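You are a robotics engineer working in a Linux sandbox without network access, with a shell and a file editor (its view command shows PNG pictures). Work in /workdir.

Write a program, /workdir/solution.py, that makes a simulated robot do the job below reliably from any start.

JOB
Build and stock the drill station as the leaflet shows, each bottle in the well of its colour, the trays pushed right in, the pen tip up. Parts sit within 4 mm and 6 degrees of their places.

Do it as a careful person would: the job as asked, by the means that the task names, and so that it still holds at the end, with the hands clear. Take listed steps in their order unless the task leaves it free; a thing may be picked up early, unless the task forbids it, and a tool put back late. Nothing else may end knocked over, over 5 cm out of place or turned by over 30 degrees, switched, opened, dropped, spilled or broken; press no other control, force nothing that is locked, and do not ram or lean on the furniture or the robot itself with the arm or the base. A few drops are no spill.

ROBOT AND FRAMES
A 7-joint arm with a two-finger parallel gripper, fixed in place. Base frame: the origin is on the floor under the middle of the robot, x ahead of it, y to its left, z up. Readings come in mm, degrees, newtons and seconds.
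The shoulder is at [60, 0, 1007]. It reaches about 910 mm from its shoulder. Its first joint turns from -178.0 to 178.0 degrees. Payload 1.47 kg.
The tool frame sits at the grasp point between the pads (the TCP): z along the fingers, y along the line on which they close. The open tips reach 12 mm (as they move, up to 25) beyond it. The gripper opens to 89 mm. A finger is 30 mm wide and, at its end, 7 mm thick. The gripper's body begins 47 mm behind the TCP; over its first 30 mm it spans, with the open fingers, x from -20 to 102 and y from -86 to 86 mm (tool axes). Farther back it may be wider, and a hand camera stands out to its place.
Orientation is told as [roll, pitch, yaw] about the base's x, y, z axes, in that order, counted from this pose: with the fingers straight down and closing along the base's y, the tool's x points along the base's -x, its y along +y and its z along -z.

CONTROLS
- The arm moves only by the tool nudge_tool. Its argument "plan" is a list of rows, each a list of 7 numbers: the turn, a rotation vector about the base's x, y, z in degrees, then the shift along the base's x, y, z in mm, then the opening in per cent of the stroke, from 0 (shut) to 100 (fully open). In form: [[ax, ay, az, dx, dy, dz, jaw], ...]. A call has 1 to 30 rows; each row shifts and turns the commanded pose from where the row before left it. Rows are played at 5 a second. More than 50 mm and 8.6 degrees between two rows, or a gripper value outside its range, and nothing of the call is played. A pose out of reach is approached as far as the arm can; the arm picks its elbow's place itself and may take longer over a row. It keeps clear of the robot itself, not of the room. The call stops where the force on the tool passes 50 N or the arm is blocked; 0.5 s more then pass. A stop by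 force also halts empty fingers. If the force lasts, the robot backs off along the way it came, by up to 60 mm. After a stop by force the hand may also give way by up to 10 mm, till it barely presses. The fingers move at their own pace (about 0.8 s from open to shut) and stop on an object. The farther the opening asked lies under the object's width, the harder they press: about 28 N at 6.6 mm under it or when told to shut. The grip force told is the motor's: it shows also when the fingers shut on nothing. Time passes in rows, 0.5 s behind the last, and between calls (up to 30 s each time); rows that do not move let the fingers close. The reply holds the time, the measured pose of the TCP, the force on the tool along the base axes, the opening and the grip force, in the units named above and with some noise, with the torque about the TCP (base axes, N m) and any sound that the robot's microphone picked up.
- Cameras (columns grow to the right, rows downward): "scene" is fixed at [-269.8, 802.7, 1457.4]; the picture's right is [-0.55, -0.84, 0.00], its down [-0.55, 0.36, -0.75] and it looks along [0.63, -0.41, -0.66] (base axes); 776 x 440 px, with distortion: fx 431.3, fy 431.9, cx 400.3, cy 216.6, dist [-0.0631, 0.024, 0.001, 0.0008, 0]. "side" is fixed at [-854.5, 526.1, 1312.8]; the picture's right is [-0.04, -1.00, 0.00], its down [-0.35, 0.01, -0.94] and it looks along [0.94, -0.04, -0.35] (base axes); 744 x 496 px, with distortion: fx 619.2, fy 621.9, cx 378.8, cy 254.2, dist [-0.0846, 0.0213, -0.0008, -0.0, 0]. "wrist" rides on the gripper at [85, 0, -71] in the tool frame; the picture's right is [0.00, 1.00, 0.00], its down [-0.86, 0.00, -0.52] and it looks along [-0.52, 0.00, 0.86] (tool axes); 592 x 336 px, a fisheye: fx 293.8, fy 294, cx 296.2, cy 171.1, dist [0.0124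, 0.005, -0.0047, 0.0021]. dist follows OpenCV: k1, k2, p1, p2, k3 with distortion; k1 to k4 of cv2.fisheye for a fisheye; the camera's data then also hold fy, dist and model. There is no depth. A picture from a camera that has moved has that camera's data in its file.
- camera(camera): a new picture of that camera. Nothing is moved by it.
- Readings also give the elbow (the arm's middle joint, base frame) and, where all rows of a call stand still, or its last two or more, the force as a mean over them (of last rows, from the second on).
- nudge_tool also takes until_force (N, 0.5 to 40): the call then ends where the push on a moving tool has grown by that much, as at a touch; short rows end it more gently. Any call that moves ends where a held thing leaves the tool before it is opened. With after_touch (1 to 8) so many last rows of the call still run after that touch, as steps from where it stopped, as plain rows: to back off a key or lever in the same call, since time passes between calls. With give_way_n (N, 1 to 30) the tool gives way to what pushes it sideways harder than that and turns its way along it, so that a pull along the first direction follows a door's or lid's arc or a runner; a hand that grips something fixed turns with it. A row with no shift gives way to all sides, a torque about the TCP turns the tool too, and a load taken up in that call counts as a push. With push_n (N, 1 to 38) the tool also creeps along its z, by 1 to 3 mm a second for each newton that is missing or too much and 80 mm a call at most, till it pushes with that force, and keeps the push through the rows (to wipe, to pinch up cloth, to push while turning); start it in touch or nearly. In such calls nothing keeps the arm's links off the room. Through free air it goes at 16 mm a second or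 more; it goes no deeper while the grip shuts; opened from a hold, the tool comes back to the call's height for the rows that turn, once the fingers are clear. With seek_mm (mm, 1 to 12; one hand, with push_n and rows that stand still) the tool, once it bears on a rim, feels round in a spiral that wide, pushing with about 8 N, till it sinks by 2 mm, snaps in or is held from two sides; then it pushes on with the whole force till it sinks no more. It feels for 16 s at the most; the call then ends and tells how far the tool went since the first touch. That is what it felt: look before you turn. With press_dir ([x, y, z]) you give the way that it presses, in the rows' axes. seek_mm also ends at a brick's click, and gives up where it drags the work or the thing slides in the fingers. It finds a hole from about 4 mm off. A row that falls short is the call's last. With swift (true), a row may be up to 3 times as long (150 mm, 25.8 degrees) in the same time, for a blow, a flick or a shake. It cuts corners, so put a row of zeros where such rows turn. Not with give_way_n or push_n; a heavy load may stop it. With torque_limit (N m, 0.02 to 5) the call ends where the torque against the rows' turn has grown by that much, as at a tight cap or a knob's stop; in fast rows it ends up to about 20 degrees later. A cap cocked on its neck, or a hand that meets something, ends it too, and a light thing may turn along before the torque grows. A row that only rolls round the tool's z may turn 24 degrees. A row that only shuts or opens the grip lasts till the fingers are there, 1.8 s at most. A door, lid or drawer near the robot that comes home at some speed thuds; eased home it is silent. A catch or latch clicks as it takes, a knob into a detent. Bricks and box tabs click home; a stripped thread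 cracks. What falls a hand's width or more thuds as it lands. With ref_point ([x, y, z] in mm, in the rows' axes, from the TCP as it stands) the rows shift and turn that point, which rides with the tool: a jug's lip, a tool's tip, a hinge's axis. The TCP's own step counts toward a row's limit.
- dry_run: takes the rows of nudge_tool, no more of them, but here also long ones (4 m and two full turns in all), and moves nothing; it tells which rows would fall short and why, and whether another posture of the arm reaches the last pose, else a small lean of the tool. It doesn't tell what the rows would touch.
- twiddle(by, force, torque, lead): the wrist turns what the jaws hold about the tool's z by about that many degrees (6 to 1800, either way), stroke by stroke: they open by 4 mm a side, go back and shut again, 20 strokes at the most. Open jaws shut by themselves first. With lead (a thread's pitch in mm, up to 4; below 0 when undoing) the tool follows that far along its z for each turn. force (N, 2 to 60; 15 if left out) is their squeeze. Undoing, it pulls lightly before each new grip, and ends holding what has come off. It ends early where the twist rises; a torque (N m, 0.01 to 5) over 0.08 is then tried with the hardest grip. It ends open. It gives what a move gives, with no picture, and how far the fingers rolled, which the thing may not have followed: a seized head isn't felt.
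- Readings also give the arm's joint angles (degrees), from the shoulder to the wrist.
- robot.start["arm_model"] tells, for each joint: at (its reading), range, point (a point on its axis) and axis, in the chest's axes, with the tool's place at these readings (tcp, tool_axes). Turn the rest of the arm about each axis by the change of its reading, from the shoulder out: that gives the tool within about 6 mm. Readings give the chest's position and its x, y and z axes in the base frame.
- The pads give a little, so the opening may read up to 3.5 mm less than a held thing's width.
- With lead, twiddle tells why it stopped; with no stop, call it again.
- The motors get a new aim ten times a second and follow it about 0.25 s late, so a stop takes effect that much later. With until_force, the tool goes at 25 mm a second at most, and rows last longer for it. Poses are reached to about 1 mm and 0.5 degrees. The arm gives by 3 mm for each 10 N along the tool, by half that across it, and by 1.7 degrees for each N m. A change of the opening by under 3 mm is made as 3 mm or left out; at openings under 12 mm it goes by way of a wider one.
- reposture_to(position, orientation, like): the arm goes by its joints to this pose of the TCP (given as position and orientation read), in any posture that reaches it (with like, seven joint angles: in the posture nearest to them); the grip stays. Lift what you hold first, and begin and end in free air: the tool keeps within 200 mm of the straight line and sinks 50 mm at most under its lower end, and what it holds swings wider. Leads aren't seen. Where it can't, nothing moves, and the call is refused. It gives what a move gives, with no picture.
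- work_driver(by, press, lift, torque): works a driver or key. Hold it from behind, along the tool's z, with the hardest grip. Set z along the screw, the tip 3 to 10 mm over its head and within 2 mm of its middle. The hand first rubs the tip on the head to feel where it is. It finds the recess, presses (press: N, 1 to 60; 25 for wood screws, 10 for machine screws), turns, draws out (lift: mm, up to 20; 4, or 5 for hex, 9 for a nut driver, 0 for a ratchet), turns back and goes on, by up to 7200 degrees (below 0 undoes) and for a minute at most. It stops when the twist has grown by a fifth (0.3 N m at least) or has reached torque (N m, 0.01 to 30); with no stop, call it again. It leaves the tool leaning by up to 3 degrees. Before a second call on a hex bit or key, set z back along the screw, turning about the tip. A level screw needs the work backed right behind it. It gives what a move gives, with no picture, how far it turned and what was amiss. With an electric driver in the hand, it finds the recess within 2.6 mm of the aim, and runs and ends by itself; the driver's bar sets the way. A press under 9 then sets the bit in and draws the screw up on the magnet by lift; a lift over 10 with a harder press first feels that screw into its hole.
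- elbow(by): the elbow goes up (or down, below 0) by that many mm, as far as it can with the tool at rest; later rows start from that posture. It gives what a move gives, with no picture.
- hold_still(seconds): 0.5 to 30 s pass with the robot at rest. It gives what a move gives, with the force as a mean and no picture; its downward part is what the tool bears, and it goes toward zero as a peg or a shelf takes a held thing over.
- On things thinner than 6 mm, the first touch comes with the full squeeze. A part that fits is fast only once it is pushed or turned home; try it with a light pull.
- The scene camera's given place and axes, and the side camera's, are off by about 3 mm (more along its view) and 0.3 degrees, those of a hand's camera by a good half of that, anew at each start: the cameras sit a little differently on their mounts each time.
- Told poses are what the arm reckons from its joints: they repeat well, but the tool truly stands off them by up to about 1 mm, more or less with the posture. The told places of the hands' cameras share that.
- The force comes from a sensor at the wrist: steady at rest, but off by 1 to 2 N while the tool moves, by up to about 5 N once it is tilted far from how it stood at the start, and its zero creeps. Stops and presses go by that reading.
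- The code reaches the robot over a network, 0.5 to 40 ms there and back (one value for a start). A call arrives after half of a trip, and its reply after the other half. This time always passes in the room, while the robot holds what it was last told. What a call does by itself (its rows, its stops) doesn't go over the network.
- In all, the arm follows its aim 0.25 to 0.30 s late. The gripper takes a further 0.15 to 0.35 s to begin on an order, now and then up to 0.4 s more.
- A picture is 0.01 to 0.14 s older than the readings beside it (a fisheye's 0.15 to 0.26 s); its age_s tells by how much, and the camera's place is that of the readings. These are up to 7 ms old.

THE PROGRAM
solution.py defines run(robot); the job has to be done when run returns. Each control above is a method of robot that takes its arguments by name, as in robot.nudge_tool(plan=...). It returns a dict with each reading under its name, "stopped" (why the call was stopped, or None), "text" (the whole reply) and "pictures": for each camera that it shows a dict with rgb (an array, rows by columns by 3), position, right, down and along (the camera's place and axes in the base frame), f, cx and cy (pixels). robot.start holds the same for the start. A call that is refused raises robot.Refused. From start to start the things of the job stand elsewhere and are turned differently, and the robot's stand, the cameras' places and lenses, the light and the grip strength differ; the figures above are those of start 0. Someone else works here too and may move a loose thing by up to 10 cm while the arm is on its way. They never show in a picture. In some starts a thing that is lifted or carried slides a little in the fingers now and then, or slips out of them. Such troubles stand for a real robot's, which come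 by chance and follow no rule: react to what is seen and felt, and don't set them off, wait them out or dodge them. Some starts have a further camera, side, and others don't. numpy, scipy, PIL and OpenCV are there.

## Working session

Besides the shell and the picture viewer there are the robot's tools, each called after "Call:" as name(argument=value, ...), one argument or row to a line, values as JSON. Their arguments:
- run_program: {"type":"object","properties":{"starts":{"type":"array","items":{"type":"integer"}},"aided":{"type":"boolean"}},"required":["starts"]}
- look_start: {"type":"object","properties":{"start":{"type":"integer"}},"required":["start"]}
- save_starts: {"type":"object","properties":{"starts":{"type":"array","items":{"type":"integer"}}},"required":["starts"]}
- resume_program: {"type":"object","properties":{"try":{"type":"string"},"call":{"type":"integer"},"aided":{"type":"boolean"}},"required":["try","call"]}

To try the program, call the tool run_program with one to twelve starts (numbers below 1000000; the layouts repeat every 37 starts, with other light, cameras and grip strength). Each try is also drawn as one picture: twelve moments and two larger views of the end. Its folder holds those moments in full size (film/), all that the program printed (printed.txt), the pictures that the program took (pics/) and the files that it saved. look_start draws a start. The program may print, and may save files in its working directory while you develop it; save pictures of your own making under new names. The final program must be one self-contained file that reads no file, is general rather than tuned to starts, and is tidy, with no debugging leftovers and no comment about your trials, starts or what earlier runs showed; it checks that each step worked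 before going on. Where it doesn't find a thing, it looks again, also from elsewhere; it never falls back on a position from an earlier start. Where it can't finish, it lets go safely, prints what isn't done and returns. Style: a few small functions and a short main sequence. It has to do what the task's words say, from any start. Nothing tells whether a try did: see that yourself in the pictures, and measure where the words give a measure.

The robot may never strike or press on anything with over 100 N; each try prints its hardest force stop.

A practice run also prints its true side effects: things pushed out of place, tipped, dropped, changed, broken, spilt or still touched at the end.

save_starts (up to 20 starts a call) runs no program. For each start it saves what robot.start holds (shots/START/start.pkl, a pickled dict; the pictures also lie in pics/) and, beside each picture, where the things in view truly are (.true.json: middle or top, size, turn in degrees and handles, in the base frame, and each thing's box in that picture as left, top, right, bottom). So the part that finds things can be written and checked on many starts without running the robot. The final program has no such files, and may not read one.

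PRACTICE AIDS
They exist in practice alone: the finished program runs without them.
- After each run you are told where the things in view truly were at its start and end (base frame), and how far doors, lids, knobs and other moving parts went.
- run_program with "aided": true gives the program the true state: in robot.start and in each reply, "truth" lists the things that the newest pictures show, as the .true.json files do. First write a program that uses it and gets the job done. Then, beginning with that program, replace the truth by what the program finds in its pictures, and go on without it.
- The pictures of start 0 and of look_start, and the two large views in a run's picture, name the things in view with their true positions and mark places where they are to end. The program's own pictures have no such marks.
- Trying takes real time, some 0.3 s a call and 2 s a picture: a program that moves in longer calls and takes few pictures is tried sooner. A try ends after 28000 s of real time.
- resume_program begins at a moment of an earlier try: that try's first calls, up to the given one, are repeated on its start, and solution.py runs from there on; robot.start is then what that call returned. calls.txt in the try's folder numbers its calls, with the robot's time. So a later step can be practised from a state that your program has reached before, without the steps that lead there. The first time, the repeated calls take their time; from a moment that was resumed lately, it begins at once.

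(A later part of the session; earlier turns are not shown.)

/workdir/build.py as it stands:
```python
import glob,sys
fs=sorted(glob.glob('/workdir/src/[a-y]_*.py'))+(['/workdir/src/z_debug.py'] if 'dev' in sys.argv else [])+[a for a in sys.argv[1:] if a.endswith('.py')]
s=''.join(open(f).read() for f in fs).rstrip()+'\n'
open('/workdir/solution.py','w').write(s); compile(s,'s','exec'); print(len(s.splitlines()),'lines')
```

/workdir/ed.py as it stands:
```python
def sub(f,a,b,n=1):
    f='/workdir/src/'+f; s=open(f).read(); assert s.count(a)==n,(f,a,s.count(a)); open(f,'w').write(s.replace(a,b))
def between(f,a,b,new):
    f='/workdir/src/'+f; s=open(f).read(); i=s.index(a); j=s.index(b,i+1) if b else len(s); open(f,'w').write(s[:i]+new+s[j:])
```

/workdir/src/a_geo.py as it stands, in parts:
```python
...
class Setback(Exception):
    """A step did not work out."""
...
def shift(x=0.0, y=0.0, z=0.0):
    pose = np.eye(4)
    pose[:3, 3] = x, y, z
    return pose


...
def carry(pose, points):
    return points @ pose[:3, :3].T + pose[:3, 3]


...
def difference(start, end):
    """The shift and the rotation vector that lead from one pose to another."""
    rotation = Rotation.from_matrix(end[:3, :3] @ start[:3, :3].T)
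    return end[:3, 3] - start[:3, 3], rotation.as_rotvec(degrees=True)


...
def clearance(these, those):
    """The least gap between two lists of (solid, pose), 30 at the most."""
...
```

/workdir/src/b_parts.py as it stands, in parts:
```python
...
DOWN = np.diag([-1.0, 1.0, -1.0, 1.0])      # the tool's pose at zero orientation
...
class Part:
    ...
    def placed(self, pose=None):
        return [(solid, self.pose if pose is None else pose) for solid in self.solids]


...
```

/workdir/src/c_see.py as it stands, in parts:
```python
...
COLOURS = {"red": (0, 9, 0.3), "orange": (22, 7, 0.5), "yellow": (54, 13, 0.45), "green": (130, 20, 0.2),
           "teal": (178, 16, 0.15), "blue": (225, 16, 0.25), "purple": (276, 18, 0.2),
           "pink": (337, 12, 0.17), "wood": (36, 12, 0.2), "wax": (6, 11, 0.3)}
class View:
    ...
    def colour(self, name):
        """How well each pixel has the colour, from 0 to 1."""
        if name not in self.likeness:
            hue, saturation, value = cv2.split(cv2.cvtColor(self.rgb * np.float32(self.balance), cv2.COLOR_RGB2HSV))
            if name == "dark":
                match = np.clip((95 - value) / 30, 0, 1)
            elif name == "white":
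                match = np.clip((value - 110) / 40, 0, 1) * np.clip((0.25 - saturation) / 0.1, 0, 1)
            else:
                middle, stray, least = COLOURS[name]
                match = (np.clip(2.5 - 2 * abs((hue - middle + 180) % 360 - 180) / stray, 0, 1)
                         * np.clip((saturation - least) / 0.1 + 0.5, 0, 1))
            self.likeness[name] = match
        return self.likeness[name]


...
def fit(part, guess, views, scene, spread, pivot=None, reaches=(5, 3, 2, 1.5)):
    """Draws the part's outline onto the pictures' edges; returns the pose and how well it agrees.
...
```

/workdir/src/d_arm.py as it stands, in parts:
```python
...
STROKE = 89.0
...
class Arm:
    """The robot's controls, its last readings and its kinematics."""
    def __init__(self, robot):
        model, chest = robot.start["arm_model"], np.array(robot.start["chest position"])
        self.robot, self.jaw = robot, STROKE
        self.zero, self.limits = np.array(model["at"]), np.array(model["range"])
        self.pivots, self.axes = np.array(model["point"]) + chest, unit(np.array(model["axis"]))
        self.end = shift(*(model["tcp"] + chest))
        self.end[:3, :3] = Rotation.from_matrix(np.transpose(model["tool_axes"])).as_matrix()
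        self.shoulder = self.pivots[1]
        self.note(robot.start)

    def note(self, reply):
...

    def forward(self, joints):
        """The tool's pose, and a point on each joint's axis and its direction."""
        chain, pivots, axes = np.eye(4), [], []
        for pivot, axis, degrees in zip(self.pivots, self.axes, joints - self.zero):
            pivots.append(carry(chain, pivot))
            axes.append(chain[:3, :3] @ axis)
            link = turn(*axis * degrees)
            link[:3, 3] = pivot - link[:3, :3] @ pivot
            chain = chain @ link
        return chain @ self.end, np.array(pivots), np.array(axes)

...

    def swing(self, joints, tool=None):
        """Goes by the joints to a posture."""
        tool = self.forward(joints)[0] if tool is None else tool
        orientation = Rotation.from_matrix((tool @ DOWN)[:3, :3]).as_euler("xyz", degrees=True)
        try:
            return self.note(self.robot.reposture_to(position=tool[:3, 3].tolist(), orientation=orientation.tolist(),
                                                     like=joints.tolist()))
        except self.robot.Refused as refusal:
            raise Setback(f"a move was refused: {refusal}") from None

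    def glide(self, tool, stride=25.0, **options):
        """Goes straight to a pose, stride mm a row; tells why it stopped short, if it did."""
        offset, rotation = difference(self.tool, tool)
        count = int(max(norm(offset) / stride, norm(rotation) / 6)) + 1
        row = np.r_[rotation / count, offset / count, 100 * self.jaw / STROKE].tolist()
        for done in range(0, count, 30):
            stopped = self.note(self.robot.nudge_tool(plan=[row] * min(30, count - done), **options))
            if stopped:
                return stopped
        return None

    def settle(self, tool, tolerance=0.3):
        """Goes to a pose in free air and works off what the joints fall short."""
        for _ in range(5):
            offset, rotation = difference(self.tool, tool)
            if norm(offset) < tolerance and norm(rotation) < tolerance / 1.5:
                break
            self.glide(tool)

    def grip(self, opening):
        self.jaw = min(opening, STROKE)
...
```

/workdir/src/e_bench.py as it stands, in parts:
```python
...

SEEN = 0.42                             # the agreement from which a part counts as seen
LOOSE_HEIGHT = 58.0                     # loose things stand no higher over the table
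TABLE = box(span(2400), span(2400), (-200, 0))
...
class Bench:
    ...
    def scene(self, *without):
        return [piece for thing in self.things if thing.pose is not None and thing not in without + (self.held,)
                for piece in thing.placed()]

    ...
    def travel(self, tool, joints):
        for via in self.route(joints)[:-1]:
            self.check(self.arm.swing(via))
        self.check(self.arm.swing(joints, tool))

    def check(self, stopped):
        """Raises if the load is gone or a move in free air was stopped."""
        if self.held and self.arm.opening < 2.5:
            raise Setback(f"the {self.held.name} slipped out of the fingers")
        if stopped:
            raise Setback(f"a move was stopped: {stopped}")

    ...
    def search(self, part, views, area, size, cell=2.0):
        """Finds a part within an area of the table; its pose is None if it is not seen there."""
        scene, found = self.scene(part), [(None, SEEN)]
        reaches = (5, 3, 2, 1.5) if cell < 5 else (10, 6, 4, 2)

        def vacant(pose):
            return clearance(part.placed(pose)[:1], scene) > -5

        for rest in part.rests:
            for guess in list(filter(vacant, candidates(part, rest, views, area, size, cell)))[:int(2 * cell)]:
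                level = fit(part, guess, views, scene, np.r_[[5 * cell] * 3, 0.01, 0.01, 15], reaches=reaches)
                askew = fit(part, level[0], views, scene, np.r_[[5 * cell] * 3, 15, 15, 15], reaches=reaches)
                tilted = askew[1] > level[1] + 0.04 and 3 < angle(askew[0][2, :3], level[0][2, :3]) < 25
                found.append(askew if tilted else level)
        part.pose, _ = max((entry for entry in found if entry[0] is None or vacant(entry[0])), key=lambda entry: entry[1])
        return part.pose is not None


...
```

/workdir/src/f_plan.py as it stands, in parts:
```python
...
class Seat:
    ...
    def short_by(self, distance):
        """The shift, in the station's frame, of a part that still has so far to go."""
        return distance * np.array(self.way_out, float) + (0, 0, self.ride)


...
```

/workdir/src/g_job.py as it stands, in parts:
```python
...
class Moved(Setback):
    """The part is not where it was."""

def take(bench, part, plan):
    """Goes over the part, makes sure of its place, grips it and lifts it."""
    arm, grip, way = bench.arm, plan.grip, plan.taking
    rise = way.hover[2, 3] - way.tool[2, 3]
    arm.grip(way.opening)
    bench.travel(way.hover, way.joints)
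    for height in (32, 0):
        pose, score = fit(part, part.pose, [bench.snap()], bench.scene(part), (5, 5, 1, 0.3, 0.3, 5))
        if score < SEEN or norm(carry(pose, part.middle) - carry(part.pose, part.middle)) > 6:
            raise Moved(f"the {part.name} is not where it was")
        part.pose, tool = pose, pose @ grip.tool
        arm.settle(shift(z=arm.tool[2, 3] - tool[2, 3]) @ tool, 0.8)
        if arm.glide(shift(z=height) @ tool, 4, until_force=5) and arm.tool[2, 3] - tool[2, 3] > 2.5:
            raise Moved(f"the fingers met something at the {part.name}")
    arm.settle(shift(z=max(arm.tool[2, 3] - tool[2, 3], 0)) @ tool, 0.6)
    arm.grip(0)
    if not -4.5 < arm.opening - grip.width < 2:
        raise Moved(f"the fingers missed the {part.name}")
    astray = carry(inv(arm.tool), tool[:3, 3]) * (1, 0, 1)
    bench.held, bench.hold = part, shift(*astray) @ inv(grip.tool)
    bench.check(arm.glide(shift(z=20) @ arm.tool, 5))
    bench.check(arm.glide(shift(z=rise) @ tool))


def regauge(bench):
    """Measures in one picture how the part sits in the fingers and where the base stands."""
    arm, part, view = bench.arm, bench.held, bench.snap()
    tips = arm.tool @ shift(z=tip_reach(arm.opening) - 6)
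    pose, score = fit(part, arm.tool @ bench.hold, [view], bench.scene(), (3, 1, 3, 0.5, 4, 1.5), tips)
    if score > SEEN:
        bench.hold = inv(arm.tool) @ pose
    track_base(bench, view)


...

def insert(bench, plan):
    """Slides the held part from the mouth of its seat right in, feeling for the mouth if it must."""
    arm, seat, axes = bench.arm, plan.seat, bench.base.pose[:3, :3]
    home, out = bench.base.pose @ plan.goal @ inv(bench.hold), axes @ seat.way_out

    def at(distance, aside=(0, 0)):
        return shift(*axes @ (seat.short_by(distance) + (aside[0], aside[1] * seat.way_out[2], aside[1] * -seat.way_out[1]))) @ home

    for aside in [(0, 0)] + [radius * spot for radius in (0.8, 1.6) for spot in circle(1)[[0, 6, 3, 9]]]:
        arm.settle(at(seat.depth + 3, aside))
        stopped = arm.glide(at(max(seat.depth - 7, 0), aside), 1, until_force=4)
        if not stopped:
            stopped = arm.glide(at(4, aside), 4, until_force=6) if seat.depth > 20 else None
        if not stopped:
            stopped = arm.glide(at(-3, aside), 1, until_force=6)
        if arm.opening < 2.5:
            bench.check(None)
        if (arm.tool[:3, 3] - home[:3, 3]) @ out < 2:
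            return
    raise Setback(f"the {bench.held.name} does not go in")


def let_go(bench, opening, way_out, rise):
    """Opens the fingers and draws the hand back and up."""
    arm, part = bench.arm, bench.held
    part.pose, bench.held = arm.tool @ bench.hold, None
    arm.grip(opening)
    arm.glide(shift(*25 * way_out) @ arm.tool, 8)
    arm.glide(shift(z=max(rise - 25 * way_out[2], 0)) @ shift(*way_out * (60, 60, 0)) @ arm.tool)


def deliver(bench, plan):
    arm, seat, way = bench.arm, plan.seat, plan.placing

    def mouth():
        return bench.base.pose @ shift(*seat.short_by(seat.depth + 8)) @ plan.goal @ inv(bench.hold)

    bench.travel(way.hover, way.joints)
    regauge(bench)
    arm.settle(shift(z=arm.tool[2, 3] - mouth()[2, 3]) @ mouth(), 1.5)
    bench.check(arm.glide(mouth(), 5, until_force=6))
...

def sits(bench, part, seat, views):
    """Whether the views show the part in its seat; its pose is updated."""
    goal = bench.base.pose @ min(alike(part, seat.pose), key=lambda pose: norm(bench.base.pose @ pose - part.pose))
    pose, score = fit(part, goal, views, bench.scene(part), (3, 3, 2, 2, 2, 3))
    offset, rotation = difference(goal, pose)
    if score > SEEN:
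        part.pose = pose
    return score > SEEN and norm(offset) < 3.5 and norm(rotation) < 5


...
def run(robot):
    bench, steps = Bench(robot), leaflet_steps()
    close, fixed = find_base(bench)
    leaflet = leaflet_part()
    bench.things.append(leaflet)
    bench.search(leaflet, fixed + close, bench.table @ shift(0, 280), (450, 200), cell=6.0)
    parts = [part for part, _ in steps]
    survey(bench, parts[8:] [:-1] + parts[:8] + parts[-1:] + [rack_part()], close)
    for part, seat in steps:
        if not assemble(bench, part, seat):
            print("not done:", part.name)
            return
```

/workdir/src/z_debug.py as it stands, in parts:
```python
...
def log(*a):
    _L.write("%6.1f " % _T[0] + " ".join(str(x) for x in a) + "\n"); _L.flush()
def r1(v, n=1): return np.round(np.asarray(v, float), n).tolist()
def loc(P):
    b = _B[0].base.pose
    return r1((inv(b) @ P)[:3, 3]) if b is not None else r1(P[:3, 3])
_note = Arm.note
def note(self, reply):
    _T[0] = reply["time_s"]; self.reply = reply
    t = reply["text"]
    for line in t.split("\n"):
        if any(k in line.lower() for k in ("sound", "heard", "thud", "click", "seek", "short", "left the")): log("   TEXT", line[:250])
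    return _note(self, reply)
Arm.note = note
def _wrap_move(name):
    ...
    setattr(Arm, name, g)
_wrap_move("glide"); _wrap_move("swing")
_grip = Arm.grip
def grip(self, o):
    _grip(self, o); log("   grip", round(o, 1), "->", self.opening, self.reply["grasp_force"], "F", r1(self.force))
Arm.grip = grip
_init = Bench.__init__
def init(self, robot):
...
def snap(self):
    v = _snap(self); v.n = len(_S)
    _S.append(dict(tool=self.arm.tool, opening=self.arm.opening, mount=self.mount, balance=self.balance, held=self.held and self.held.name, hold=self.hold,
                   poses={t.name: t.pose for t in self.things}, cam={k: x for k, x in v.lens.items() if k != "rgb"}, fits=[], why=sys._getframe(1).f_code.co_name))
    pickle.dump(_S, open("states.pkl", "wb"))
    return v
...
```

```bash
cd /workdir; python - <<'E'
from ed import *
sub('c_see.py','''                middle, stray, least = COLOURS[name]
''','''                middle, stray, least = COLOURS[name]
                stray = stray * np.clip(60 / (value + 1), 1, 2.5)       # hues are unsure in the shade
''')
sub('d_arm.py','''        self.shoulder = self.pivots[1]
        self.note(robot.start)
''','''        self.shoulder = self.pivots[1]
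        self.note(robot.start)
''')
between('d_arm.py','    def note(self, reply):','    def forward','''    def note(self, reply, aim=None):
        """Takes in a reply; aim is the pose that the call was to end at."""
        self.tool = shift(*reply["position"])
        self.tool[:3, :3] = Rotation.from_euler("xyz", reply["orientation"], degrees=True).as_matrix() @ DOWN[:3, :3]
        self.joints, self.opening = np.array(reply["joint angles"]), reply["gripper_width"]
        self.force, stopped = np.array(reply["force"]), reply.get("stopped")
        arrived = aim is not None and not stopped and norm(aim[:3, 3] - self.tool[:3, 3]) < 2.5
        self.aim = aim if arrived else self.tool
        return stopped

''')
between('d_arm.py','    def swing(self, joints, tool=None):',None,'''    def swing(self, joints, tool=None):
        """Goes by the joints to a posture."""
        tool = self.forward(joints)[0] if tool is None else tool
        orientation = Rotation.from_matrix((tool @ DOWN)[:3, :3]).as_euler("xyz", degrees=True)
        try:
            return self.note(self.robot.reposture_to(position=tool[:3, 3].tolist(), orientation=orientation.tolist(),
                                                     like=joints.tolist()), tool)
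        except self.robot.Refused as refusal:
            raise Setback(f"a move was refused: {refusal}") from None

    def rows(self, count, offset=(0, 0, 0), rotation=(0, 0, 0)):
        return [[*np.divide(rotation, count).tolist(), *np.divide(offset, count).tolist(), 100 * self.jaw / STROKE]] * count

    def glide(self, tool, stride=25.0, **options):
        """Goes straight to a pose, stride mm a row; tells why it stopped short, if it did."""
        offset, rotation = difference(self.aim, tool)
        count = int(max(norm(offset) / stride, norm(rotation) / 6)) + 1
        count = min(count, 30)
        return self.note(self.robot.nudge_tool(plan=self.rows(count, offset, rotation), **options), tool)

    def feel(self, way, force, width):
        """Presses along a way and feels round for a hole."""
        return self.note(self.robot.nudge_tool(plan=self.rows(3), push_n=force, seek_mm=width, press_dir=way.tolist()))

    def grip(self, opening):
        self.jaw = min(opening, STROKE)
        self.note(self.robot.nudge_tool(plan=self.rows(1)), self.aim)


''')
sub('e_bench.py','''        def vacant(pose):
            return clearance(part.placed(pose)[:1], scene) > -5
''','''        def vacant(pose):
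            return clearance(part.placed(pose)[:1], bodies) > -2
''')
sub('e_bench.py','''        reaches = (5, 3, 2, 1.5) if cell < 5 else (10, 6, 4, 2)
''','''        bodies = [thing.placed()[0] for thing in self.things if thing.pose is not None and thing is not part]
        reaches = (5, 3, 2, 1.5) if cell < 5 else (10, 6, 4, 2)
''')
sub('e_bench.py','''SEEN = 0.42                             # the agreement from which a part counts as seen
''','''SEEN, CONFIRMED = 0.42, 0.33            # the agreement from which a part counts as found; as still there
''')
between('g_job.py','def take(','def regauge','''def take(bench, part, plan):
    """Goes over the part, makes sure of its place, grips it and lifts it."""
    arm, grip, way = bench.arm, plan.grip, plan.taking
    rise = way.hover[2, 3] - way.tool[2, 3]
    arm.grip(way.opening)
    bench.travel(way.hover, way.joints)
    for height in (32, 0):
        pose, score = fit(part, part.pose, [bench.snap()], bench.scene(part), (5, 5, 1, 0.3, 0.3, 5))
        if score < CONFIRMED or norm(carry(pose, part.middle) - carry(part.pose, part.middle)) > 6:
            raise Moved(f"the {part.name} is not where it was")
        part.pose, tool = pose, pose @ grip.tool
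        arm.glide(shift(z=arm.aim[2, 3] - tool[2, 3]) @ tool)
        if arm.glide(shift(z=height) @ tool, 4, until_force=5) and arm.tool[2, 3] - tool[2, 3] > 2.5:
            raise Moved(f"the fingers met something at the {part.name}")
    arm.grip(0)
    if not -4.5 < arm.opening - grip.width < 2:
        raise Moved(f"the fingers missed the {part.name}")
    astray = carry(inv(arm.tool), tool[:3, 3]) * (1, 0, 1)
    bench.held, bench.hold = part, shift(*astray) @ inv(grip.tool)
    bench.check(arm.glide(shift(z=20) @ arm.aim, 3))
    bench.check(arm.glide(shift(z=rise) @ tool))


''')
sub('g_job.py','''    if score > SEEN:
        bench.hold =''','''    if score > CONFIRMED:
        bench.hold =''')
between('g_job.py','def insert(','def sits','''def insert(bench, plan):
    """Slides the held part from the mouth of its seat right in, feeling for the mouth if it must."""
    arm, seat, axes = bench.arm, plan.seat, bench.base.pose[:3, :3]
    home, out = bench.base.pose @ plan.goal @ inv(bench.hold), axes @ seat.way_out

    def at(distance):
        return shift(*axes @ seat.short_by(distance)) @ home

    def to_go():
        return (arm.tool[:3, 3] - home[:3, 3]) @ out

    arm.glide(at(seat.depth + 4))
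    if seat.ride:
        if not (arm.glide(at(seat.depth - 10), 1, until_force=3) or arm.glide(at(6), 4, until_force=3)):
            arm.glide(at(-1), 1, until_force=2.5)
            arm.glide(shift(z=-seat.ride - 2) @ arm.aim, 0.5, until_force=2)
    else:
        arm.glide(at(-3), 1, until_force=5)
        if to_go() > 1.5:
            arm.feel(-out, 12, 3)
    bench.check(None)
    if to_go() > 2:
        raise Setback(f"the {bench.held.name} does not go in")


def let_go(bench, opening, way_out, rise):
    """Opens the fingers and draws the hand back and up."""
    arm, part = bench.arm, bench.held
    part.pose, bench.held = arm.tool @ bench.hold, None
    arm.grip(opening)
    arm.glide(shift(*25 * way_out) @ arm.aim, 8)
    arm.glide(shift(z=max(rise - 25 * way_out[2], 0)) @ shift(*way_out * (60, 60, 0)) @ arm.aim)


def deliver(bench, plan):
    arm, seat, way = bench.arm, plan.seat, plan.placing

    def mouth():
        return bench.base.pose @ shift(*seat.short_by(seat.depth + 8)) @ plan.goal @ inv(bench.hold)

    bench.travel(way.hover, way.joints)
    regauge(bench)
    arm.glide(shift(z=arm.aim[2, 3] - mouth()[2, 3]) @ mouth())
    bench.check(arm.glide(mouth(), 5, until_force=6))
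    if seat.depth:
        regauge(bench)
        insert(bench, plan)
    else:
        arm.glide(shift(z=-20) @ arm.aim, 1, until_force=3)
    let_go(bench, way.opening, bench.base.pose[:3, :3] @ seat.way_out, way.hover[2, 3] - way.tool[2, 3])


''')
sub('g_job.py','''    for part, seat in steps:
        if not assemble''','''    left, right = parts[8:10]
    if left.pose[:3, 0] @ bench.base.pose[:3, 0] < 0:
        left.pose, right.pose = right.pose, left.pose
    for part, seat in steps:
        if not assemble''')
sub('z_debug.py','def note(self, reply):','def note(self, reply, aim=None):')
sub('z_debug.py','return _note(self, reply)','return _note(self, reply, aim)')
sub('z_debug.py','_wrap_move("glide"); _wrap_move("swing")','''_wrap_move("glide"); _wrap_move("swing")
_feel = Arm.feel
def feel(self, *a):
    r = _feel(self, *a); log("   feel", loc(self.tool), "F", r1(self.force), "w", self.opening, r, "|", self.reply["text"][:420].replace("\\n", " / ")); return r
Arm.feel = feel''')
E
cat > skipb.py <<'E'
_assemble = assemble
def assemble(bench, part, seat):
    return True if "bottle" in part.name else _assemble(bench, part, seat)
E
python build.py dev skipb.py
```

```text
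1217 lines
```

Call:
run_program(
  starts=[0,3],
  aided=true,
)

```text
start 0: the program ran to its end; ended at 269 s after 147 calls; force stops 0; side effects: station tray blue is still touched; picture: runs/008_start0/film.png
truly, at the start (base frame, mm): station base middle [447.0, 462.0, 751.0], turned -40.0 degrees; railed tower side middle [642.0, 334.0, 806.0], turned -45.0 degrees; railed tower side middle [684.0, 291.0, 806.0], turned -45.0 degrees; tower back middle [732.0, 244.0, 801.0], turned -45.0 degrees; tower roof middle [503.0, 152.0, 756.0], turned -132.0 degrees; blue tower tray middle [301.0, 622.0, 752.0], turned -51.0 degrees; pink tower tray middle [125.0, 593.0, 752.0], turned -51.0 degrees; yellow tower tray middle [308.0, 731.0, 752.0], turned -50.0 degrees; teal tower tray middle [180.0, 524.0, 752.0], turned -51.0 degrees; red drill bottle middle [92.0, 666.0, 771.0], turned 132.0 degrees; orange drill bottle middle [652.0, 91.0, 771.0], turned -45.0 degrees; yellow drill bottle middle [213.0, 766.0, 771.0], turned -51.0 degrees; green drill bottle middle [608.0, 134.0, 771.0], turned -45.0 degrees; teal drill bottle middle [49.0, 635.0, 771.0], turned -51.0 degrees; blue drill bottle middle [783.0, 134.0, 754.0], turned 52.0 degrees; purple drill bottle middle [654.0, 180.0, 771.0], turned -45.0 degrees
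truly, at the end (base frame, mm): station base middle [447.0, 462.0, 751.0], turned -40.0 degrees; railed tower side middle [419.0, 475.0, 806.0], turned -40.0 degrees; railed tower side middle [465.0, 437.0, 806.0], turned 140.0 degrees; tower back middle [476.0, 497.0, 801.0], turned -39.0 degrees; tower roof middle [443.0, 457.0, 866.0], turned 140.0 degrees; blue tower tray middle [405.0, 641.0, 966.0], turned -40.0 degrees; pink tower tray middle [125.0, 593.0, 752.0], turned -51.0 degrees; yellow tower tray middle [308.0, 731.0, 752.0], turned -50.0 degrees; teal tower tray middle [180.0, 524.0, 752.0], turned -51.0 degrees; red drill bottle middle [92.0, 666.0, 771.0], turned 132.0 degrees; orange drill bottle middle [652.0, 91.0, 771.0], turned -45.0 degrees; yellow drill bottle middle [213.0, 766.0, 771.0], turned -51.0 degrees; green drill bottle middle [608.0, 134.0, 771.0], turned -45.0 degrees; teal drill bottle middle [49.0, 635.0, 771.0], turned -51.0 degrees; blue drill bottle middle [783.0, 134.0, 754.0], turned 52.0 degrees; purple drill bottle middle [654.0, 180.0, 771.0], turned -45.0 degrees
a move was refused: it found no way there; nothing moved
not done: blue tray

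start 3: the program ran to its end; ended at 149 s after 62 calls; force stops 0; side effects: none; picture: runs/008_start3/film.png
truly, at the start (base frame, mm): station base middle [436.0, 483.0, 751.0], turned -43.0 degrees; railed tower side middle [607.0, 369.0, 806.0], turned -45.0 degrees; railed tower side middle [649.0, 327.0, 806.0], turned -45.0 degrees; tower back middle [697.0, 279.0, 801.0], turned -45.0 degrees; tower roof middle [529.0, 256.0, 756.0], turned -45.0 degrees; blue tower tray middle [291.0, 654.0, 752.0], turned -45.0 degrees; pink tower tray middle [119.0, 607.0, 752.0], turned -45.0 degrees; yellow tower tray middle [257.0, 766.0, 752.0], turned -63.0 degrees; teal tower tray middle [181.0, 544.0, 752.0], turned -45.0 degrees; red drill bottle middle [88.0, 689.0, 771.0], turned -45.0 degrees; orange drill bottle middle [665.0, 88.0, 754.0], turned -134.0 degrees; yellow drill bottle middle [177.0, 810.0, 771.0], turned 108.0 degrees; green drill bottle middle [546.0, 113.0, 771.0], turned -89.0 degrees; teal drill bottle middle [11.0, 648.0, 771.0], turned 44.0 degrees; blue drill bottle middle [756.0, 176.0, 754.0], turned 50.0 degrees; purple drill bottle middle [614.0, 200.0, 771.0], turned -117.0 degrees
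truly, at the end (base frame, mm): station base middle [436.0, 483.0, 751.0], turned -43.0 degrees; railed tower side middle [607.0, 369.0, 806.0], turned -45.0 degrees; railed tower side middle [409.0, 498.0, 806.0], turned -43.0 degrees; tower back middle [697.0, 279.0, 801.0], turned -45.0 degrees; tower roof middle [529.0, 256.0, 756.0], turned -45.0 degrees; blue tower tray middle [291.0, 654.0, 752.0], turned -45.0 degrees; pink tower tray middle [119.0, 607.0, 752.0], turned -45.0 degrees; yellow tower tray middle [257.0, 766.0, 752.0], turned -63.0 degrees; teal tower tray middle [181.0, 544.0, 752.0], turned -45.0 degrees; red drill bottle middle [88.0, 689.0, 771.0], turned -45.0 degrees; orange drill bottle middle [665.0, 88.0, 754.0], turned -134.0 degrees; yellow drill bottle middle [177.0, 810.0, 771.0], turned 108.0 degrees; green drill bottle middle [546.0, 113.0, 771.0], turned -89.0 degrees; teal drill bottle middle [11.0, 648.0, 771.0], turned 44.0 degrees; blue drill bottle middle [756.0, 176.0, 754.0], turned 50.0 degrees; purple drill bottle middle [614.0, 200.0, 771.0], turned -117.0 degrees
the right side is not where it was
un(robot)
    ~~~~^^^^^^^
  File "solution.py", line 1125, in run
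    if not assemble(bench, part, seat):
           ~~~~~~~~^^^^^^^^^^^^^^^^^^^
  File "solution.py", line 1217, in assemble
    return True if "bottle" in part.name else _assemble(bench, part, seat)
                                              ~~~~~~~~~^^^^^^^^^^^^^^^^^^^
  File "solution.py", line 1097, in assemble
    find_again(bench, part, near)
    ~~~~~~~~~~^^^^^^^^^^^^^^^^^^^
  File "solution.py", line 821, in find_again
    raise Setback(f"the {part.name} was not found")
<run_path>.Setback: the right side was not found
```

```bash
cd /workdir; grep -v "swing" runs/008_start0/log.txt | grep -v END | cut -c1-420 | sed 's/stopped in row \([0-9]*\): the force on the tool changed.*/STOP\1/'
```

```text
   0.0  search base 3 ([0.0, -0.0, 0.0], 'yaw 0 tilt 0.0 score 0.69')
  16.6  fit find_base base pic 0 score 0.98 d [0.2, 1.9, 0.3] [0.0, -0.0, -0.0]
  16.6  search leaflet 6 ([79.7, 165.6, -19.7], 'yaw -6 tilt 0.0 score 0.64')
  32.7  search left side 9 ([229.2, 25.0, 0.8], 'yaw -5 tilt 0.0 score 0.68')
  32.7  search right side 9 ([288.9, 19.4, 0.5], 'yaw -5 tilt 0.0 score 0.76')
  32.7  search back 9 False
  32.7  search roof 9 ([240.9, -203.9, -15.9], 'yaw 87 tilt 0.0 score 0.85')
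  32.7  search blue tray 9 ([-201.4, 88.4, -16.0], 'yaw -12 tilt 0.0 score 0.65')
  32.7  search pink tray 9 ([-318.8, -45.4, -17.1], 'yaw -12 tilt 0.0 score 0.73')
  32.7  search yellow tray 9 ([-267.1, 177.3, -16.4], 'yaw -10 tilt 0.0 score 0.73')
  32.7  search teal tray 9 ([-232.6, -63.2, -16.6], 'yaw -12 tilt 0.0 score 0.69')
  32.7  search pen 9 False
  32.7  search red bottle 9 ([-403.4, -68.9, -16.9], 'yaw 3 tilt 0.0 score 0.76')
  32.7  search orange bottle 9 ([394.8, -156.4, -15.5], 'yaw 0 tilt 0.0 score 0.73')
  32.7  search yellow bottle 9 ([-374.0, 85.6, -16.4], 'yaw 2 tilt 0.0 score 0.77')
  32.7  search green bottle 9 ([333.1, -150.6, -15.8], 'yaw -0 tilt 0.0 score 0.72')
  32.7  search teal bottle 9 ([-416.3, -120.4, -17.4], 'yaw -1 tilt 0.0 score 0.73')
  32.7  search blue bottle 9 ([442.9, -40.6, -9.0], 'yaw 1 tilt 90.0 score 0.50')
  32.7  search purple bottle 9 ([339.1, -86.0, -15.5], 'yaw -0 tilt 0.0 score 0.74')
  32.7  search pink bottle 9 ([-333.6, 8.7, -15.9], 'yaw 2 tilt 0.0 score 0.60')
  32.7  search wax pot 9 ([243.4, -110.2, -14.7], 'yaw -1 tilt 0.0 score 0.80')
  32.7  search rack 9 ([318.7, 16.3, 0.9], 'yaw -186 tilt 0.0 score 0.92')
  75.2  search back 13 False
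  75.2  search pen 13 ([418.1, 6.7, 0.2], 'yaw 1 tilt 0.0 score 0.61')
  75.2 PLAN left side  lean 10/10 cost 2.0 w 8.0 [29.0, 33.0, 0.0, 79.0, 3.0, 59.0, -17.0] [53.0, 17.0, -0.0, 102.0, -1.0, 50.0, 3.0]
  82.1    grip 24 -> 23.6 0.1 F [-0.3, -0.3, 0.0]
  84.2  fit take left side pic 13 score 0.87 d [-0.0, 0.1, 0.1] [0.0, -0.0, -0.3]
  85.6    glide [229.5, 20.8, 177.5] err [0.5, -0.5, -0.3] [0.1, 0.0, -0.1] F [-0.4, -0.1, -0.2] w 23.6 J3,-17  
  88.2    glide [229.5, 20.8, 137.5] err [0.5, -0.5, -0.3] [0.1, 0.0, -0.1] F [-0.3, -0.4, 0.0] w 23.6 J3,-17 {'until_force': 5} 
  88.2  fit take left side pic 14 score 0.90 d [0.1, -0.3, -0.0] [0.0, -0.0, 0.0]
  89.6    glide [229.5, 20.9, 137.8] err [0.8, -0.1, -0.0] [0.1, 0.0, -0.2] F [-0.3, -0.3, 0.0] w 23.6 J3,-17  
  92.0    glide [229.2, 20.4, 104.9] err [0.3, -0.3, -0.9] [0.1, 0.0, -0.2] F [-0.4, -0.4, 0.1] w 23.6 J3,-17 {'until_force': 5} 
  93.6    grip 0 -> 8.0 28.0 F [-0.4, 0.0, 0.0]
  95.6    glide [229.0, 20.1, 125.9] err [-0.1, -0.4, 0.1] [0.1, 0.0, -0.2] F [0.0, -0.2, -0.7] w 8.0 J3,-17  
  96.8    glide [228.9, 19.7, 176.7] err [-0.4, -0.6, -1.1] [0.1, 0.1, -0.2] F [-0.4, -0.1, -0.8] w 8.0 J2,-17  
  98.1  fit regauge left side pic 15 score 0.90 d [0.3, 0.8, -0.1] [0.2, 0.1, 0.2]
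  98.1  fit track_base base pic 15 score 0.98 d [-0.1, 0.4, 0.0] [0.0, -0.0, 0.1]
  99.5    glide [-32.5, -12.4, 176.7] err [1.1, -0.2, -0.3] [0.1, 0.1, 0.1] F [-0.3, -0.1, -0.8] w 8.0 J-1,3  
 102.3    glide [-32.9, -13.0, 126.2] err [0.4, -0.4, 0.2] [0.1, 0.1, 0.2] F [-0.2, -0.2, -0.5] w 8.0 J-1,3 {'until_force': 6} 
 102.3  fit regauge left side pic 16 score 0.90 d [0.2, -0.9, 0.8] [-0.1, -0.0, 0.1]
 102.3  fit track_base base pic 16 score 0.96 d [0.0, -0.5, 0.3] [-0.0, -0.0, -0.1]
 103.8    glide [-33.1, -12.3, 121.7] err [0.3, -0.4, 0.6] [0.1, 0.0, -0.1] F [-0.6, -0.3, -0.9] w 8.0 J-1,4  
 108.5    glide [-33.3, -11.9, 105.2] err [0.4, 0.0, 4.1] [0.1, -0.0, -0.1] F [-0.1, 0.1, 0.5] w 8.0 J-1,4 {'until_force': 5} STOP21
 109.7    grip 18 -> 18.2 0.0 F [-0.2, -0.2, 0.1]
 111.1    glide [-33.1, -12.5, 130.1] err [-0.2, -0.6, -0.1] [0.0, 0.0, 0.0] F [-0.3, -0.1, 0.0] w 18.2 J-1,4  
 112.1    glide [-33.0, -13.0, 177.1] err [-0.5, -1.0, -0.1] [-0.0, 0.0, -0.1] F [0.2, -0.1, -0.3] w 18.2 J-1,4  
 112.1  fit sits left side pic 17 score 0.93 d [0.2, 0.4, 0.2] [0.2, -0.1, -0.3]
 112.1 PLAN right side  lean 10/10 cost 5.9 w 8.0 [24.0, 38.0, 1.0, 71.0, 4.0, 62.0, 158.0] [47.0, 37.0, -0.0, 68.0, -1.0, 85.0, -3.0]
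 114.0    grip 24 -> 24.3 0.0 F [0.2, -0.2, 0.1]
 117.9  fit take right side pic 18 score 0.86 d [-0.8, 0.3, -0.0] [-0.0, -0.1, 0.1]
 119.2    glide [287.9, 15.1, 177.1] err [-0.1, -0.6, -0.1] [-0.0, -0.0, -0.1] F [-0.2, 0.0, 0.2] w 24.3 J5,156  
 122.2    glide [287.8, 15.1, 137.3] err [-0.2, -0.5, 0.2] [-0.1, 0.1, -0.1] F [-0.2, -0.3, -0.2] w 24.3 J6,155 {'until_force': 5} 
 122.2  fit take right side pic 19 score 0.88 d [-0.1, -0.2, -0.0] [0.0, -0.1, 0.3]
 123.6    glide [287.7, 15.2, 137.5] err [0.1, -0.3, 0.4] [0.0, 0.0, 0.1] F [-0.2, 0.0, -0.2] w 24.3 J6,155  
 126.0    glide [287.8, 15.3, 104.6] err [0.2, -0.3, -0.5] [-0.0, 0.1, 0.1] F [0.2, 0.1, 0.1] w 24.3 J4,155 {'until_force': 5} 
 127.4    grip 0 -> 8.0 28.0 F [0.2, 0.0, 0.2]
 129.4    glide [287.8, 15.0, 126.0] err [-0.0, -0.5, 0.9] [0.0, 0.0, 0.1] F [-0.3, -0.2, -0.7] w 8.0 J4,155  
 130.7    glide [287.7, 14.9, 177.5] err [-0.1, -0.5, 0.4] [-0.0, 0.1, 0.1] F [-0.1, -0.1, -0.4] w 8.0 J4,156  
 135.5  fit regauge right side pic 20 score 0.89 d [0.6, 2.0, -0.2] [0.1, 0.1, 0.0]
 135.5  fit track_base base pic 20 score 0.98 d [-0.1, 0.4, -0.1] [0.0, -0.0, 0.0]
 137.0    glide [32.7, -5.1, 177.4] err [0.3, -0.0, 0.3] [-0.0, 0.1, 0.2] F [-0.1, -0.3, -1.0] w 8.0 J-1,-3  
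 139.8    glide [32.7, -5.0, 126.4] err [0.4, -0.0, -0.5] [-0.0, 0.1, 0.2] F [0.0, 0.2, -0.9] w 8.0 J-1,-2 {'until_force': 6} 
 139.8  fit regauge right side pic 21 score 0.93 d [-0.0, 0.1, 1.5] [-0.2, -0.0, 0.3]
 139.8  fit track_base base pic 21 score 0.97 d [-0.1, -0.3, 0.0] [0.0, -0.0, 0.0]
 141.2    glide [33.1, -5.7, 121.3] err [0.4, -0.5, -0.1] [-0.1, 0.2, -0.1] F [-0.2, 0.1, -0.8] w 8.0 J-1,-2  
 145.9    glide [33.1, -5.3, 105.8] err [0.6, -0.2, 4.4] [0.1, 0.1, -0.0] F [0.2, 0.1, 0.0] w 8.0 J-1,-2 {'until_force': 5} STOP20
 147.1    grip 18 -> 18.2 0.1 F [0.3, 0.0, -0.2]
 148.5    glide [33.2, -5.8, 130.8] err [-0.2, -0.5, 0.0] [0.0, 0.0, 0.0] F [-0.3, 0.1, -0.5] w 18.2 J-1,-2  
 149.5    glide [33.3, -6.1, 178.1] err [-0.3, -0.8, 0.3] [0.1, -0.1, 0.0] F [-0.2, -0.1, -0.5] w 18.2 J-1,-2  
 149.5  fit sits right side pic 22 score 0.88 d [0.2, 0.5, 0.4] [-0.1, -0.1, -0.2]
 154.4  search back 2 False
 160.8  search back 4 False
 170.4  search back 8 ([359.4, 12.2, 0.2], 'yaw -186 tilt 0.0 score 0.82')
 170.4 PLAN back  lean 20/20 cost 11.1 w 6.0 [28.0, 49.0, -4.0, 53.0, -17.0, 72.0, 76.0] [60.0, 40.0, -3.0, 57.0, -18.0, 86.0, 99.0]
 174.2    grip 22 -> 22.4 0.0 F [-0.1, 0.0, -0.1]
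 175.8  fit take back pic 31 score 0.79 d [-1.4, -0.2, -0.0] [0.1, -0.0, 0.4]
 177.1    glide [349.8, 12.8, 175.9] err [0.2, -0.1, 0.1] [-0.2, 0.1, -0.0] F [0.0, 0.1, 0.0] w 22.4 J-17,75  
 179.9    glide [349.9, 12.7, 136.3] err [0.2, -0.2, 0.5] [-0.2, 0.1, -0.0] F [-0.4, 0.0, 0.0] w 22.4 J-17,77 {'until_force': 5} 
 179.9  fit take back pic 32 score 0.86 d [-0.1, -0.0, -0.1] [0.1, -0.0, 0.4]
 181.3    glide [349.9, 12.7, 136.5] err [0.3, -0.2, 0.7] [-0.2, 0.1, 0.0] F [-0.3, 0.0, -0.2] w 22.4 J-17,77  
 183.7    glide [349.8, 12.5, 103.6] err [0.1, -0.3, -0.1] [-0.3, 0.2, 0.0] F [0.0, 0.0, 0.0] w 22.4 J-18,78 {'until_force': 5} 
 185.1    grip 0 -> 6.1 27.5 F [0.0, -0.2, -0.1]
 187.1    glide [350.0, 12.2, 124.5] err [0.1, -0.6, 0.8] [0.2, -0.2, 0.0] F [0.0, 0.0, -0.4] w 6.1 J-17,77  
 188.4    glide [349.7, 12.6, 176.6] err [0.1, -0.1, 0.9] [-0.0, -0.1, 0.0] F [-0.1, 0.1, -0.5] w 6.1 J-16,75  
 190.7  fit regauge back pic 33 score 0.90 d [0.6, 0.1, -0.9] [-0.0, -0.3, -0.2]
 190.7  fit track_base base pic 33 score 0.92 d [0.6, 0.1, -0.1] [0.0, -0.0, -0.0]
 192.3    glide [-8.4, 44.6, 235.3] err [-0.2, -0.1, -0.3] [-0.0, 0.3, 0.2] F [-0.5, -0.3, -0.4] w 6.1 J-18,98  
 197.5    glide [-7.7, 45.1, 124.8] err [0.7, -0.2, -0.8] [-0.0, 0.2, 0.2] F [0.2, -0.2, -0.4] w 6.1 J-19,103 {'until_force': 6} 
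 197.5  fit regauge back pic 34 score 0.92 d [-0.6, -0.4, 0.3] [-0.1, -0.0, 0.1]
 197.5  fit track_base base pic 34 score 0.98 d [-1.0, -0.4, -0.0] [-0.0, -0.0, 0.0]
 198.9    glide [-7.8, 45.2, 120.8] err [-0.0, 0.1, -0.4] [-0.2, 0.2, 0.3] F [0.0, -0.3, -0.3] w 6.1 J-19,103  
 203.5    glide [-7.9, 45.7, 104.2] err [0.3, 0.6, 3.0] [-0.2, 0.0, 0.3] F [-0.8, -0.7, 4.3] w 6.1 J-19,104 {'until_force': 5} 
 205.1    grip 16 -> 16.0 0.1 F [0.1, -0.3, -0.2]
 206.5    glide [-7.7, 44.9, 125.6] err [-0.4, -0.7, -3.6] [0.0, 0.0, 0.0] F [-0.1, -0.3, -0.1] w 16.0 J-19,103  
 208.1    glide [-7.4, 44.8, 232.0] err [0.1, -0.3, -0.6] [0.1, -0.1, -0.3] F [-0.3, 0.2, -0.7] w 16.0 J-17,98  
 208.1  fit sits back pic 35 score 0.91 d [0.3, -0.4, 0.1] [-0.3, -0.0, 1.7]
 208.1 PLAN roof  lean 0/0 cost 0.0 w 44.0 [19.0, 8.0, 0.0, 126.0, 0.0, 46.0, -14.0] [50.0, 26.0, 0.0, 88.0, 0.0, 67.0, 104.0]
 210.8    grip 60 -> 59.7 0.1 F [-0.3, -0.2, -0.4]
 214.6  fit take roof pic 36 score 0.92 d [-0.8, -0.5, 0.1] [0.1, -0.0, 0.1]
 216.0    glide [240.0, -204.0, 101.4] err [-0.2, 0.5, -0.4] [0.0, 0.1, -0.1] F [-0.4, -0.1, 0.2] w 59.7 J0,-14  
 219.2    glide [240.4, -204.7, 49.2] err [-0.4, -0.3, -0.7] [0.0, 0.1, -0.2] F [0.0, -0.3, 0.1] w 59.7 J0,-14 {'until_force': 5} 
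 219.2  fit take roof pic 37 score 0.90 d [-0.2, 0.2, 0.3] [0.0, -0.0, 0.0]
 220.5    glide [240.3, -204.5, 49.7] err [-0.2, -0.3, -0.2] [0.0, 0.1, -0.1] F [-0.2, -0.3, 0.0] w 59.7 J0,-14  
 222.7    glide [240.3, -204.1, 18.0] err [0.1, -0.0, -0.2] [0.0, 0.1, -0.1] F [-0.4, -0.2, -0.3] w 59.7 J0,-14 {'until_force': 5} 
 224.7    grip 0 -> 42.6 27.3 F [-0.2, -0.3, -0.3]
 226.7    glide [239.9, -203.7, 38.4] err [0.0, 0.6, 0.2] [0.0, 0.1, -0.1] F [-0.2, -0.5, -0.9] w 42.6 J0,-14  
 227.9    glide [239.7, -203.9, 102.4] err [-0.3, 0.6, 0.2] [0.0, 0.1, -0.1] F [-0.2, -0.3, -0.6] w 42.6 J0,-13  
 232.2  fit regauge roof pic 38 score 0.87 d [-0.5, 0.0, 0.2] [-0.1, -0.1, 0.3]
 232.2  fit track_base base pic 38 score 1.00 d [0.4, 0.3, 0.0] [0.0, -0.0, -0.1]
 233.6    glide [0.7, -8.1, 174.8] err [0.1, -0.1, -0.6] [-0.1, -0.1, -0.0] F [0.1, -0.1, -0.7] w 42.6 J0,104  
 235.6    glide [0.8, -7.9, 143.1] err [0.3, -0.0, 0.2] [-0.1, -0.1, -0.0] F [-0.1, -0.1, -0.5] w 42.6 J0,104 {'until_force': 6} 
 235.6  fit regauge roof pic 39 score 0.89 d [-0.3, 0.3, -0.4] [0.1, 0.3, -0.0]
 235.6  fit track_base base pic 39 score 1.00 d [-0.1, 0.1, 0.0] [0.0, -0.0, 0.1]
 237.0    glide [0.7, -7.7, 139.8] err [0.4, 0.5, 0.5] [0.1, 0.1, -0.1] F [0.0, -0.3, -0.6] w 42.6 J0,104  
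 240.8    glide [0.7, -7.4, 127.7] err [0.6, 0.7, 3.4] [0.1, 0.0, -0.1] F [-0.8, -1.3, 3.1] w 42.6 J0,104 {'until_force': 5} 
 242.2    grip 54 -> 54.0 0.1 F [-0.5, -0.1, -0.3]
 243.6    glide [1.1, -8.2, 150.7] err [0.0, -0.5, 1.2] [0.0, 0.0, 0.0] F [0.1, -0.3, -0.3] w 54.0 J0,104  
 244.6    glide [0.7, -7.9, 173.1] err [-0.1, -0.1, 0.6] [0.0, 0.0, 0.0] F [0.0, -0.2, -0.6] w 54.0 J0,104  
 244.6  fit sits roof pic 40 score 0.87 d [0.2, 0.7, 0.2] [0.1, -0.2, -0.1]
 244.6 PLAN blue tray  lean 15/15 cost 8.3 w 13.8 [77.0, 27.0, -4.0, 104.0, -11.0, 38.0, -137.0] [113.0, 26.0, -82.0, 115.0, -140.0, -52.0, -38.0]
 247.5    grip 29.8 -> 30.0 0.1 F [-0.1, -0.3, -0.6]
 253.9  fit take blue tray pic 41 score 0.85 d [-1.0, 1.0, 0.2] [0.0, -0.0, 0.1]
 255.2    glide [-226.2, -26.3, 97.2] err [0.7, 0.5, -0.0] [0.1, 0.2, -0.2] F [-0.2, -0.5, -0.3] w 30.0 J-9,-138  
 258.4    glide [-226.6, -26.8, 45.2] err [0.1, 0.3, -0.2] [0.1, 0.2, -0.1] F [-0.3, 0.0, 0.0] w 30.0 J-10,-136 {'until_force': 5} 
 258.4  fit take blue tray pic 42 score 0.67 d [-0.4, 0.8, -0.2] [-0.0, 0.0, 0.2]
 259.8    glide [-226.5, -26.4, 45.1] err [0.0, -0.1, -0.3] [0.1, 0.2, 0.1] F [0.1, -0.3, -0.2] w 30.0 J-10,-136  
 262.2    glide [-226.7, -26.3, 13.0] err [-0.1, 0.1, -0.2] [0.1, 0.2, 0.0] F [-0.1, -0.5, -0.1] w 30.0 J-9,-137 {'until_force': 5} 
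 263.6    grip 0 -> 14.1 27.5 F [-0.1, -0.4, 0.0]
 265.6    glide [-226.4, -26.6, 33.2] err [0.0, -0.3, 0.0] [0.1, 0.2, 0.0] F [0.1, -0.5, -0.6] w 14.1 J-9,-137  
 266.8    glide [-226.7, -27.0, 96.6] err [-0.5, -0.4, -0.6] [0.0, 0.3, 0.0] F [-0.1, -0.5, -0.4] w 14.1 J-9,-138  
 269.0 SETBACK a move was refused: it found no way there; nothing moved
 269.0 BASE [447.9, 462.3, 761.7]
```

```bash
cd /workdir; grep -v "swing" runs/008_start3/log.txt | grep -v "END\|glide" | cut -c1-420 | head -50
```

```text
   0.0  search base 3 ([-0.0, 0.0, 0.0], 'yaw 0 tilt 0.0 score 0.71')
  16.6  fit find_base base pic 0 score 0.93 d [0.1, 2.8, 2.9] [0.0, -0.0, 0.2]
  16.6  search leaflet 6 ([28.7, 179.5, -15.6], 'yaw 1 tilt 0.0 score 0.76')
  32.2  search left side 9 ([259.3, 30.0, 0.9], 'yaw -2 tilt 0.0 score 0.57')
  32.2  search right side 9 ([259.3, 30.0, 0.9], 'yaw -2 tilt 0.0 score 0.57')
  32.2  search back 9 ([329.6, 27.0, 0.5], 'yaw -183 tilt 0.0 score 0.74')
  32.2  search roof 9 ([222.4, -103.9, -15.6], 'yaw -182 tilt 0.0 score 0.82')
  32.2  search blue tray 9 ([-222.5, 85.2, -17.9], 'yaw -2 tilt 0.0 score 0.56')
  32.2  search pink tray 9 ([-314.4, -65.9, -16.7], 'yaw -2 tilt 0.0 score 0.66')
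  32.2  search yellow tray 9 ([-302.9, 141.5, -16.5], 'yaw -20 tilt 0.0 score 0.64')
  32.2  search teal tray 9 ([-226.5, -69.3, -16.7], 'yaw -2 tilt 0.0 score 0.61')
  32.2  search pen 9 ([389.6, 24.8, -0.1], 'yaw 6 tilt 0.0 score 0.55')
  32.2  search red bottle 9 ([-395.0, -85.6, -16.3], 'yaw 2 tilt 0.0 score 0.71')
  32.2  search orange bottle 9 ([412.7, -134.4, -8.1], 'yaw -0 tilt 90.0 score 0.59')
  32.2  search yellow bottle 9 ([-412.8, 63.1, -16.5], 'yaw 0 tilt 0.0 score 0.78')
  32.2  search green bottle 9 ([332.5, -197.1, -16.2], 'yaw -0 tilt 0.0 score 0.55')
  32.2  search teal bottle 9 ([-424.2, -169.1, -17.1], 'yaw 1 tilt 0.0 score 0.60')
  32.2  search blue bottle 9 ([418.6, -9.4, -9.6], 'yaw 3 tilt 90.0 score 0.42')
  32.2  search purple bottle 9 ([323.2, -86.6, -15.6], 'yaw 0 tilt 0.0 score 0.63')
  32.2  search pink bottle 9 ([-426.6, -16.7, -15.7], 'yaw -1 tilt 0.0 score 0.73')
  32.2  search wax pot 9 ([-32.0, 198.7, -23.6], 'yaw 0 tilt 0.0 score 0.77')
  32.2  search rack 9 ([288.5, 28.8, 2.2], 'yaw -182 tilt 0.0 score 0.67')
  32.2 PLAN left side  lean 10/10 cost 3.5 w 8.0 [28.0, 32.0, 0.0, 68.0, 3.0, 70.0, -17.0] [56.0, 20.0, -0.0, 99.0, -2.0, 51.0, 10.0]
  64.3    grip 24 -> 24.4 0.2 F [0.1, 0.0, 0.0]
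  65.8  fit take left side pic 9 score 0.66 d [0.5, -0.2, 0.0] [0.0, 0.0, -0.3]
  73.4  fit take left side pic 10 score 0.85 d [0.1, 0.3, -0.0] [0.0, 0.0, 0.4]
  79.4    grip 0 -> 8.1 26.2 F [0.2, 0.1, 0.2]
  84.4  fit regauge left side pic 11 score 0.79 d [0.5, -0.4, 1.3] [-0.3, 0.1, -0.4]
  84.4  fit track_base base pic 11 score 0.90 d [0.4, -0.1, 0.0] [0.0, -0.0, -0.1]
  88.5  fit regauge left side pic 12 score 0.76 d [0.1, 0.2, -0.1] [0.1, -0.1, 0.7]
  88.5  fit track_base base pic 12 score 0.86 d [-0.2, 0.1, 0.2] [-0.0, -0.0, 0.1]
 111.8    feel [-34.1, -12.7, 104.3] F [2.6, 0.6, 7.2] w 8.1 None | time_s: 111.8 / position: [402.5, 496.9, 865.7] / orientation: [0.2, 10.8, -132.4] / force: [2.6, 0.6, 7.2] / mean force: [-0.84, -1.04, 7.26] / wrist_torque: [-0.01, -0.12, -0.04] / gripper_width: 8.1 / grasp_force: 25.9 / joint angles: [54.2, 24.6, 1.9, 104.8, -3.8, 40.0, 10.9] / elbow: [158.0, 139.0, 1252.1] / joints allow a turn about the tool's 
 113.4    grip 18 -> 18.4 0.1 F [0.3, -0.1, 0.1]
 115.8  fit sits left side pic 13 score 0.81 d [-0.4, -0.1, 0.3] [0.0, 0.0, 0.2]
 115.8 PLAN right side  lean 10/10 cost 6.7 w 8.0 [28.0, 33.0, 0.0, 78.0, 3.0, 59.0, 162.0] [49.0, 38.0, 0.0, 66.0, 0.0, 86.0, 2.0]
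 117.8    grip 24 -> 24.4 0.1 F [0.2, -0.1, 0.0]
 121.6  fit take right side pic 14 score 0.15 d [-0.8, 2.1, 0.0] [0.0, -0.0, 0.5]
 121.6 SETBACK the right side is not where it was
 123.3    grip 34.4 -> 34.5 0.1 F [0.2, 0.0, 0.0]
 130.8  search right side 2 False
 137.6  search right side 4 False
 148.5  search right side 8 False
 148.5 SETBACK the right side was not found
 148.5 Traceback (most recent call last):
  File "solution.py", line 1082, in assemble
    take(bench, part, plan)
    ~~~~^^^^^^^^^^^^^^^^^^^
  File "solution.py", line 978, in take
    raise Moved(f"the {part.name} is not where it was")
<run_path>.Moved: the right side is not where it was
```

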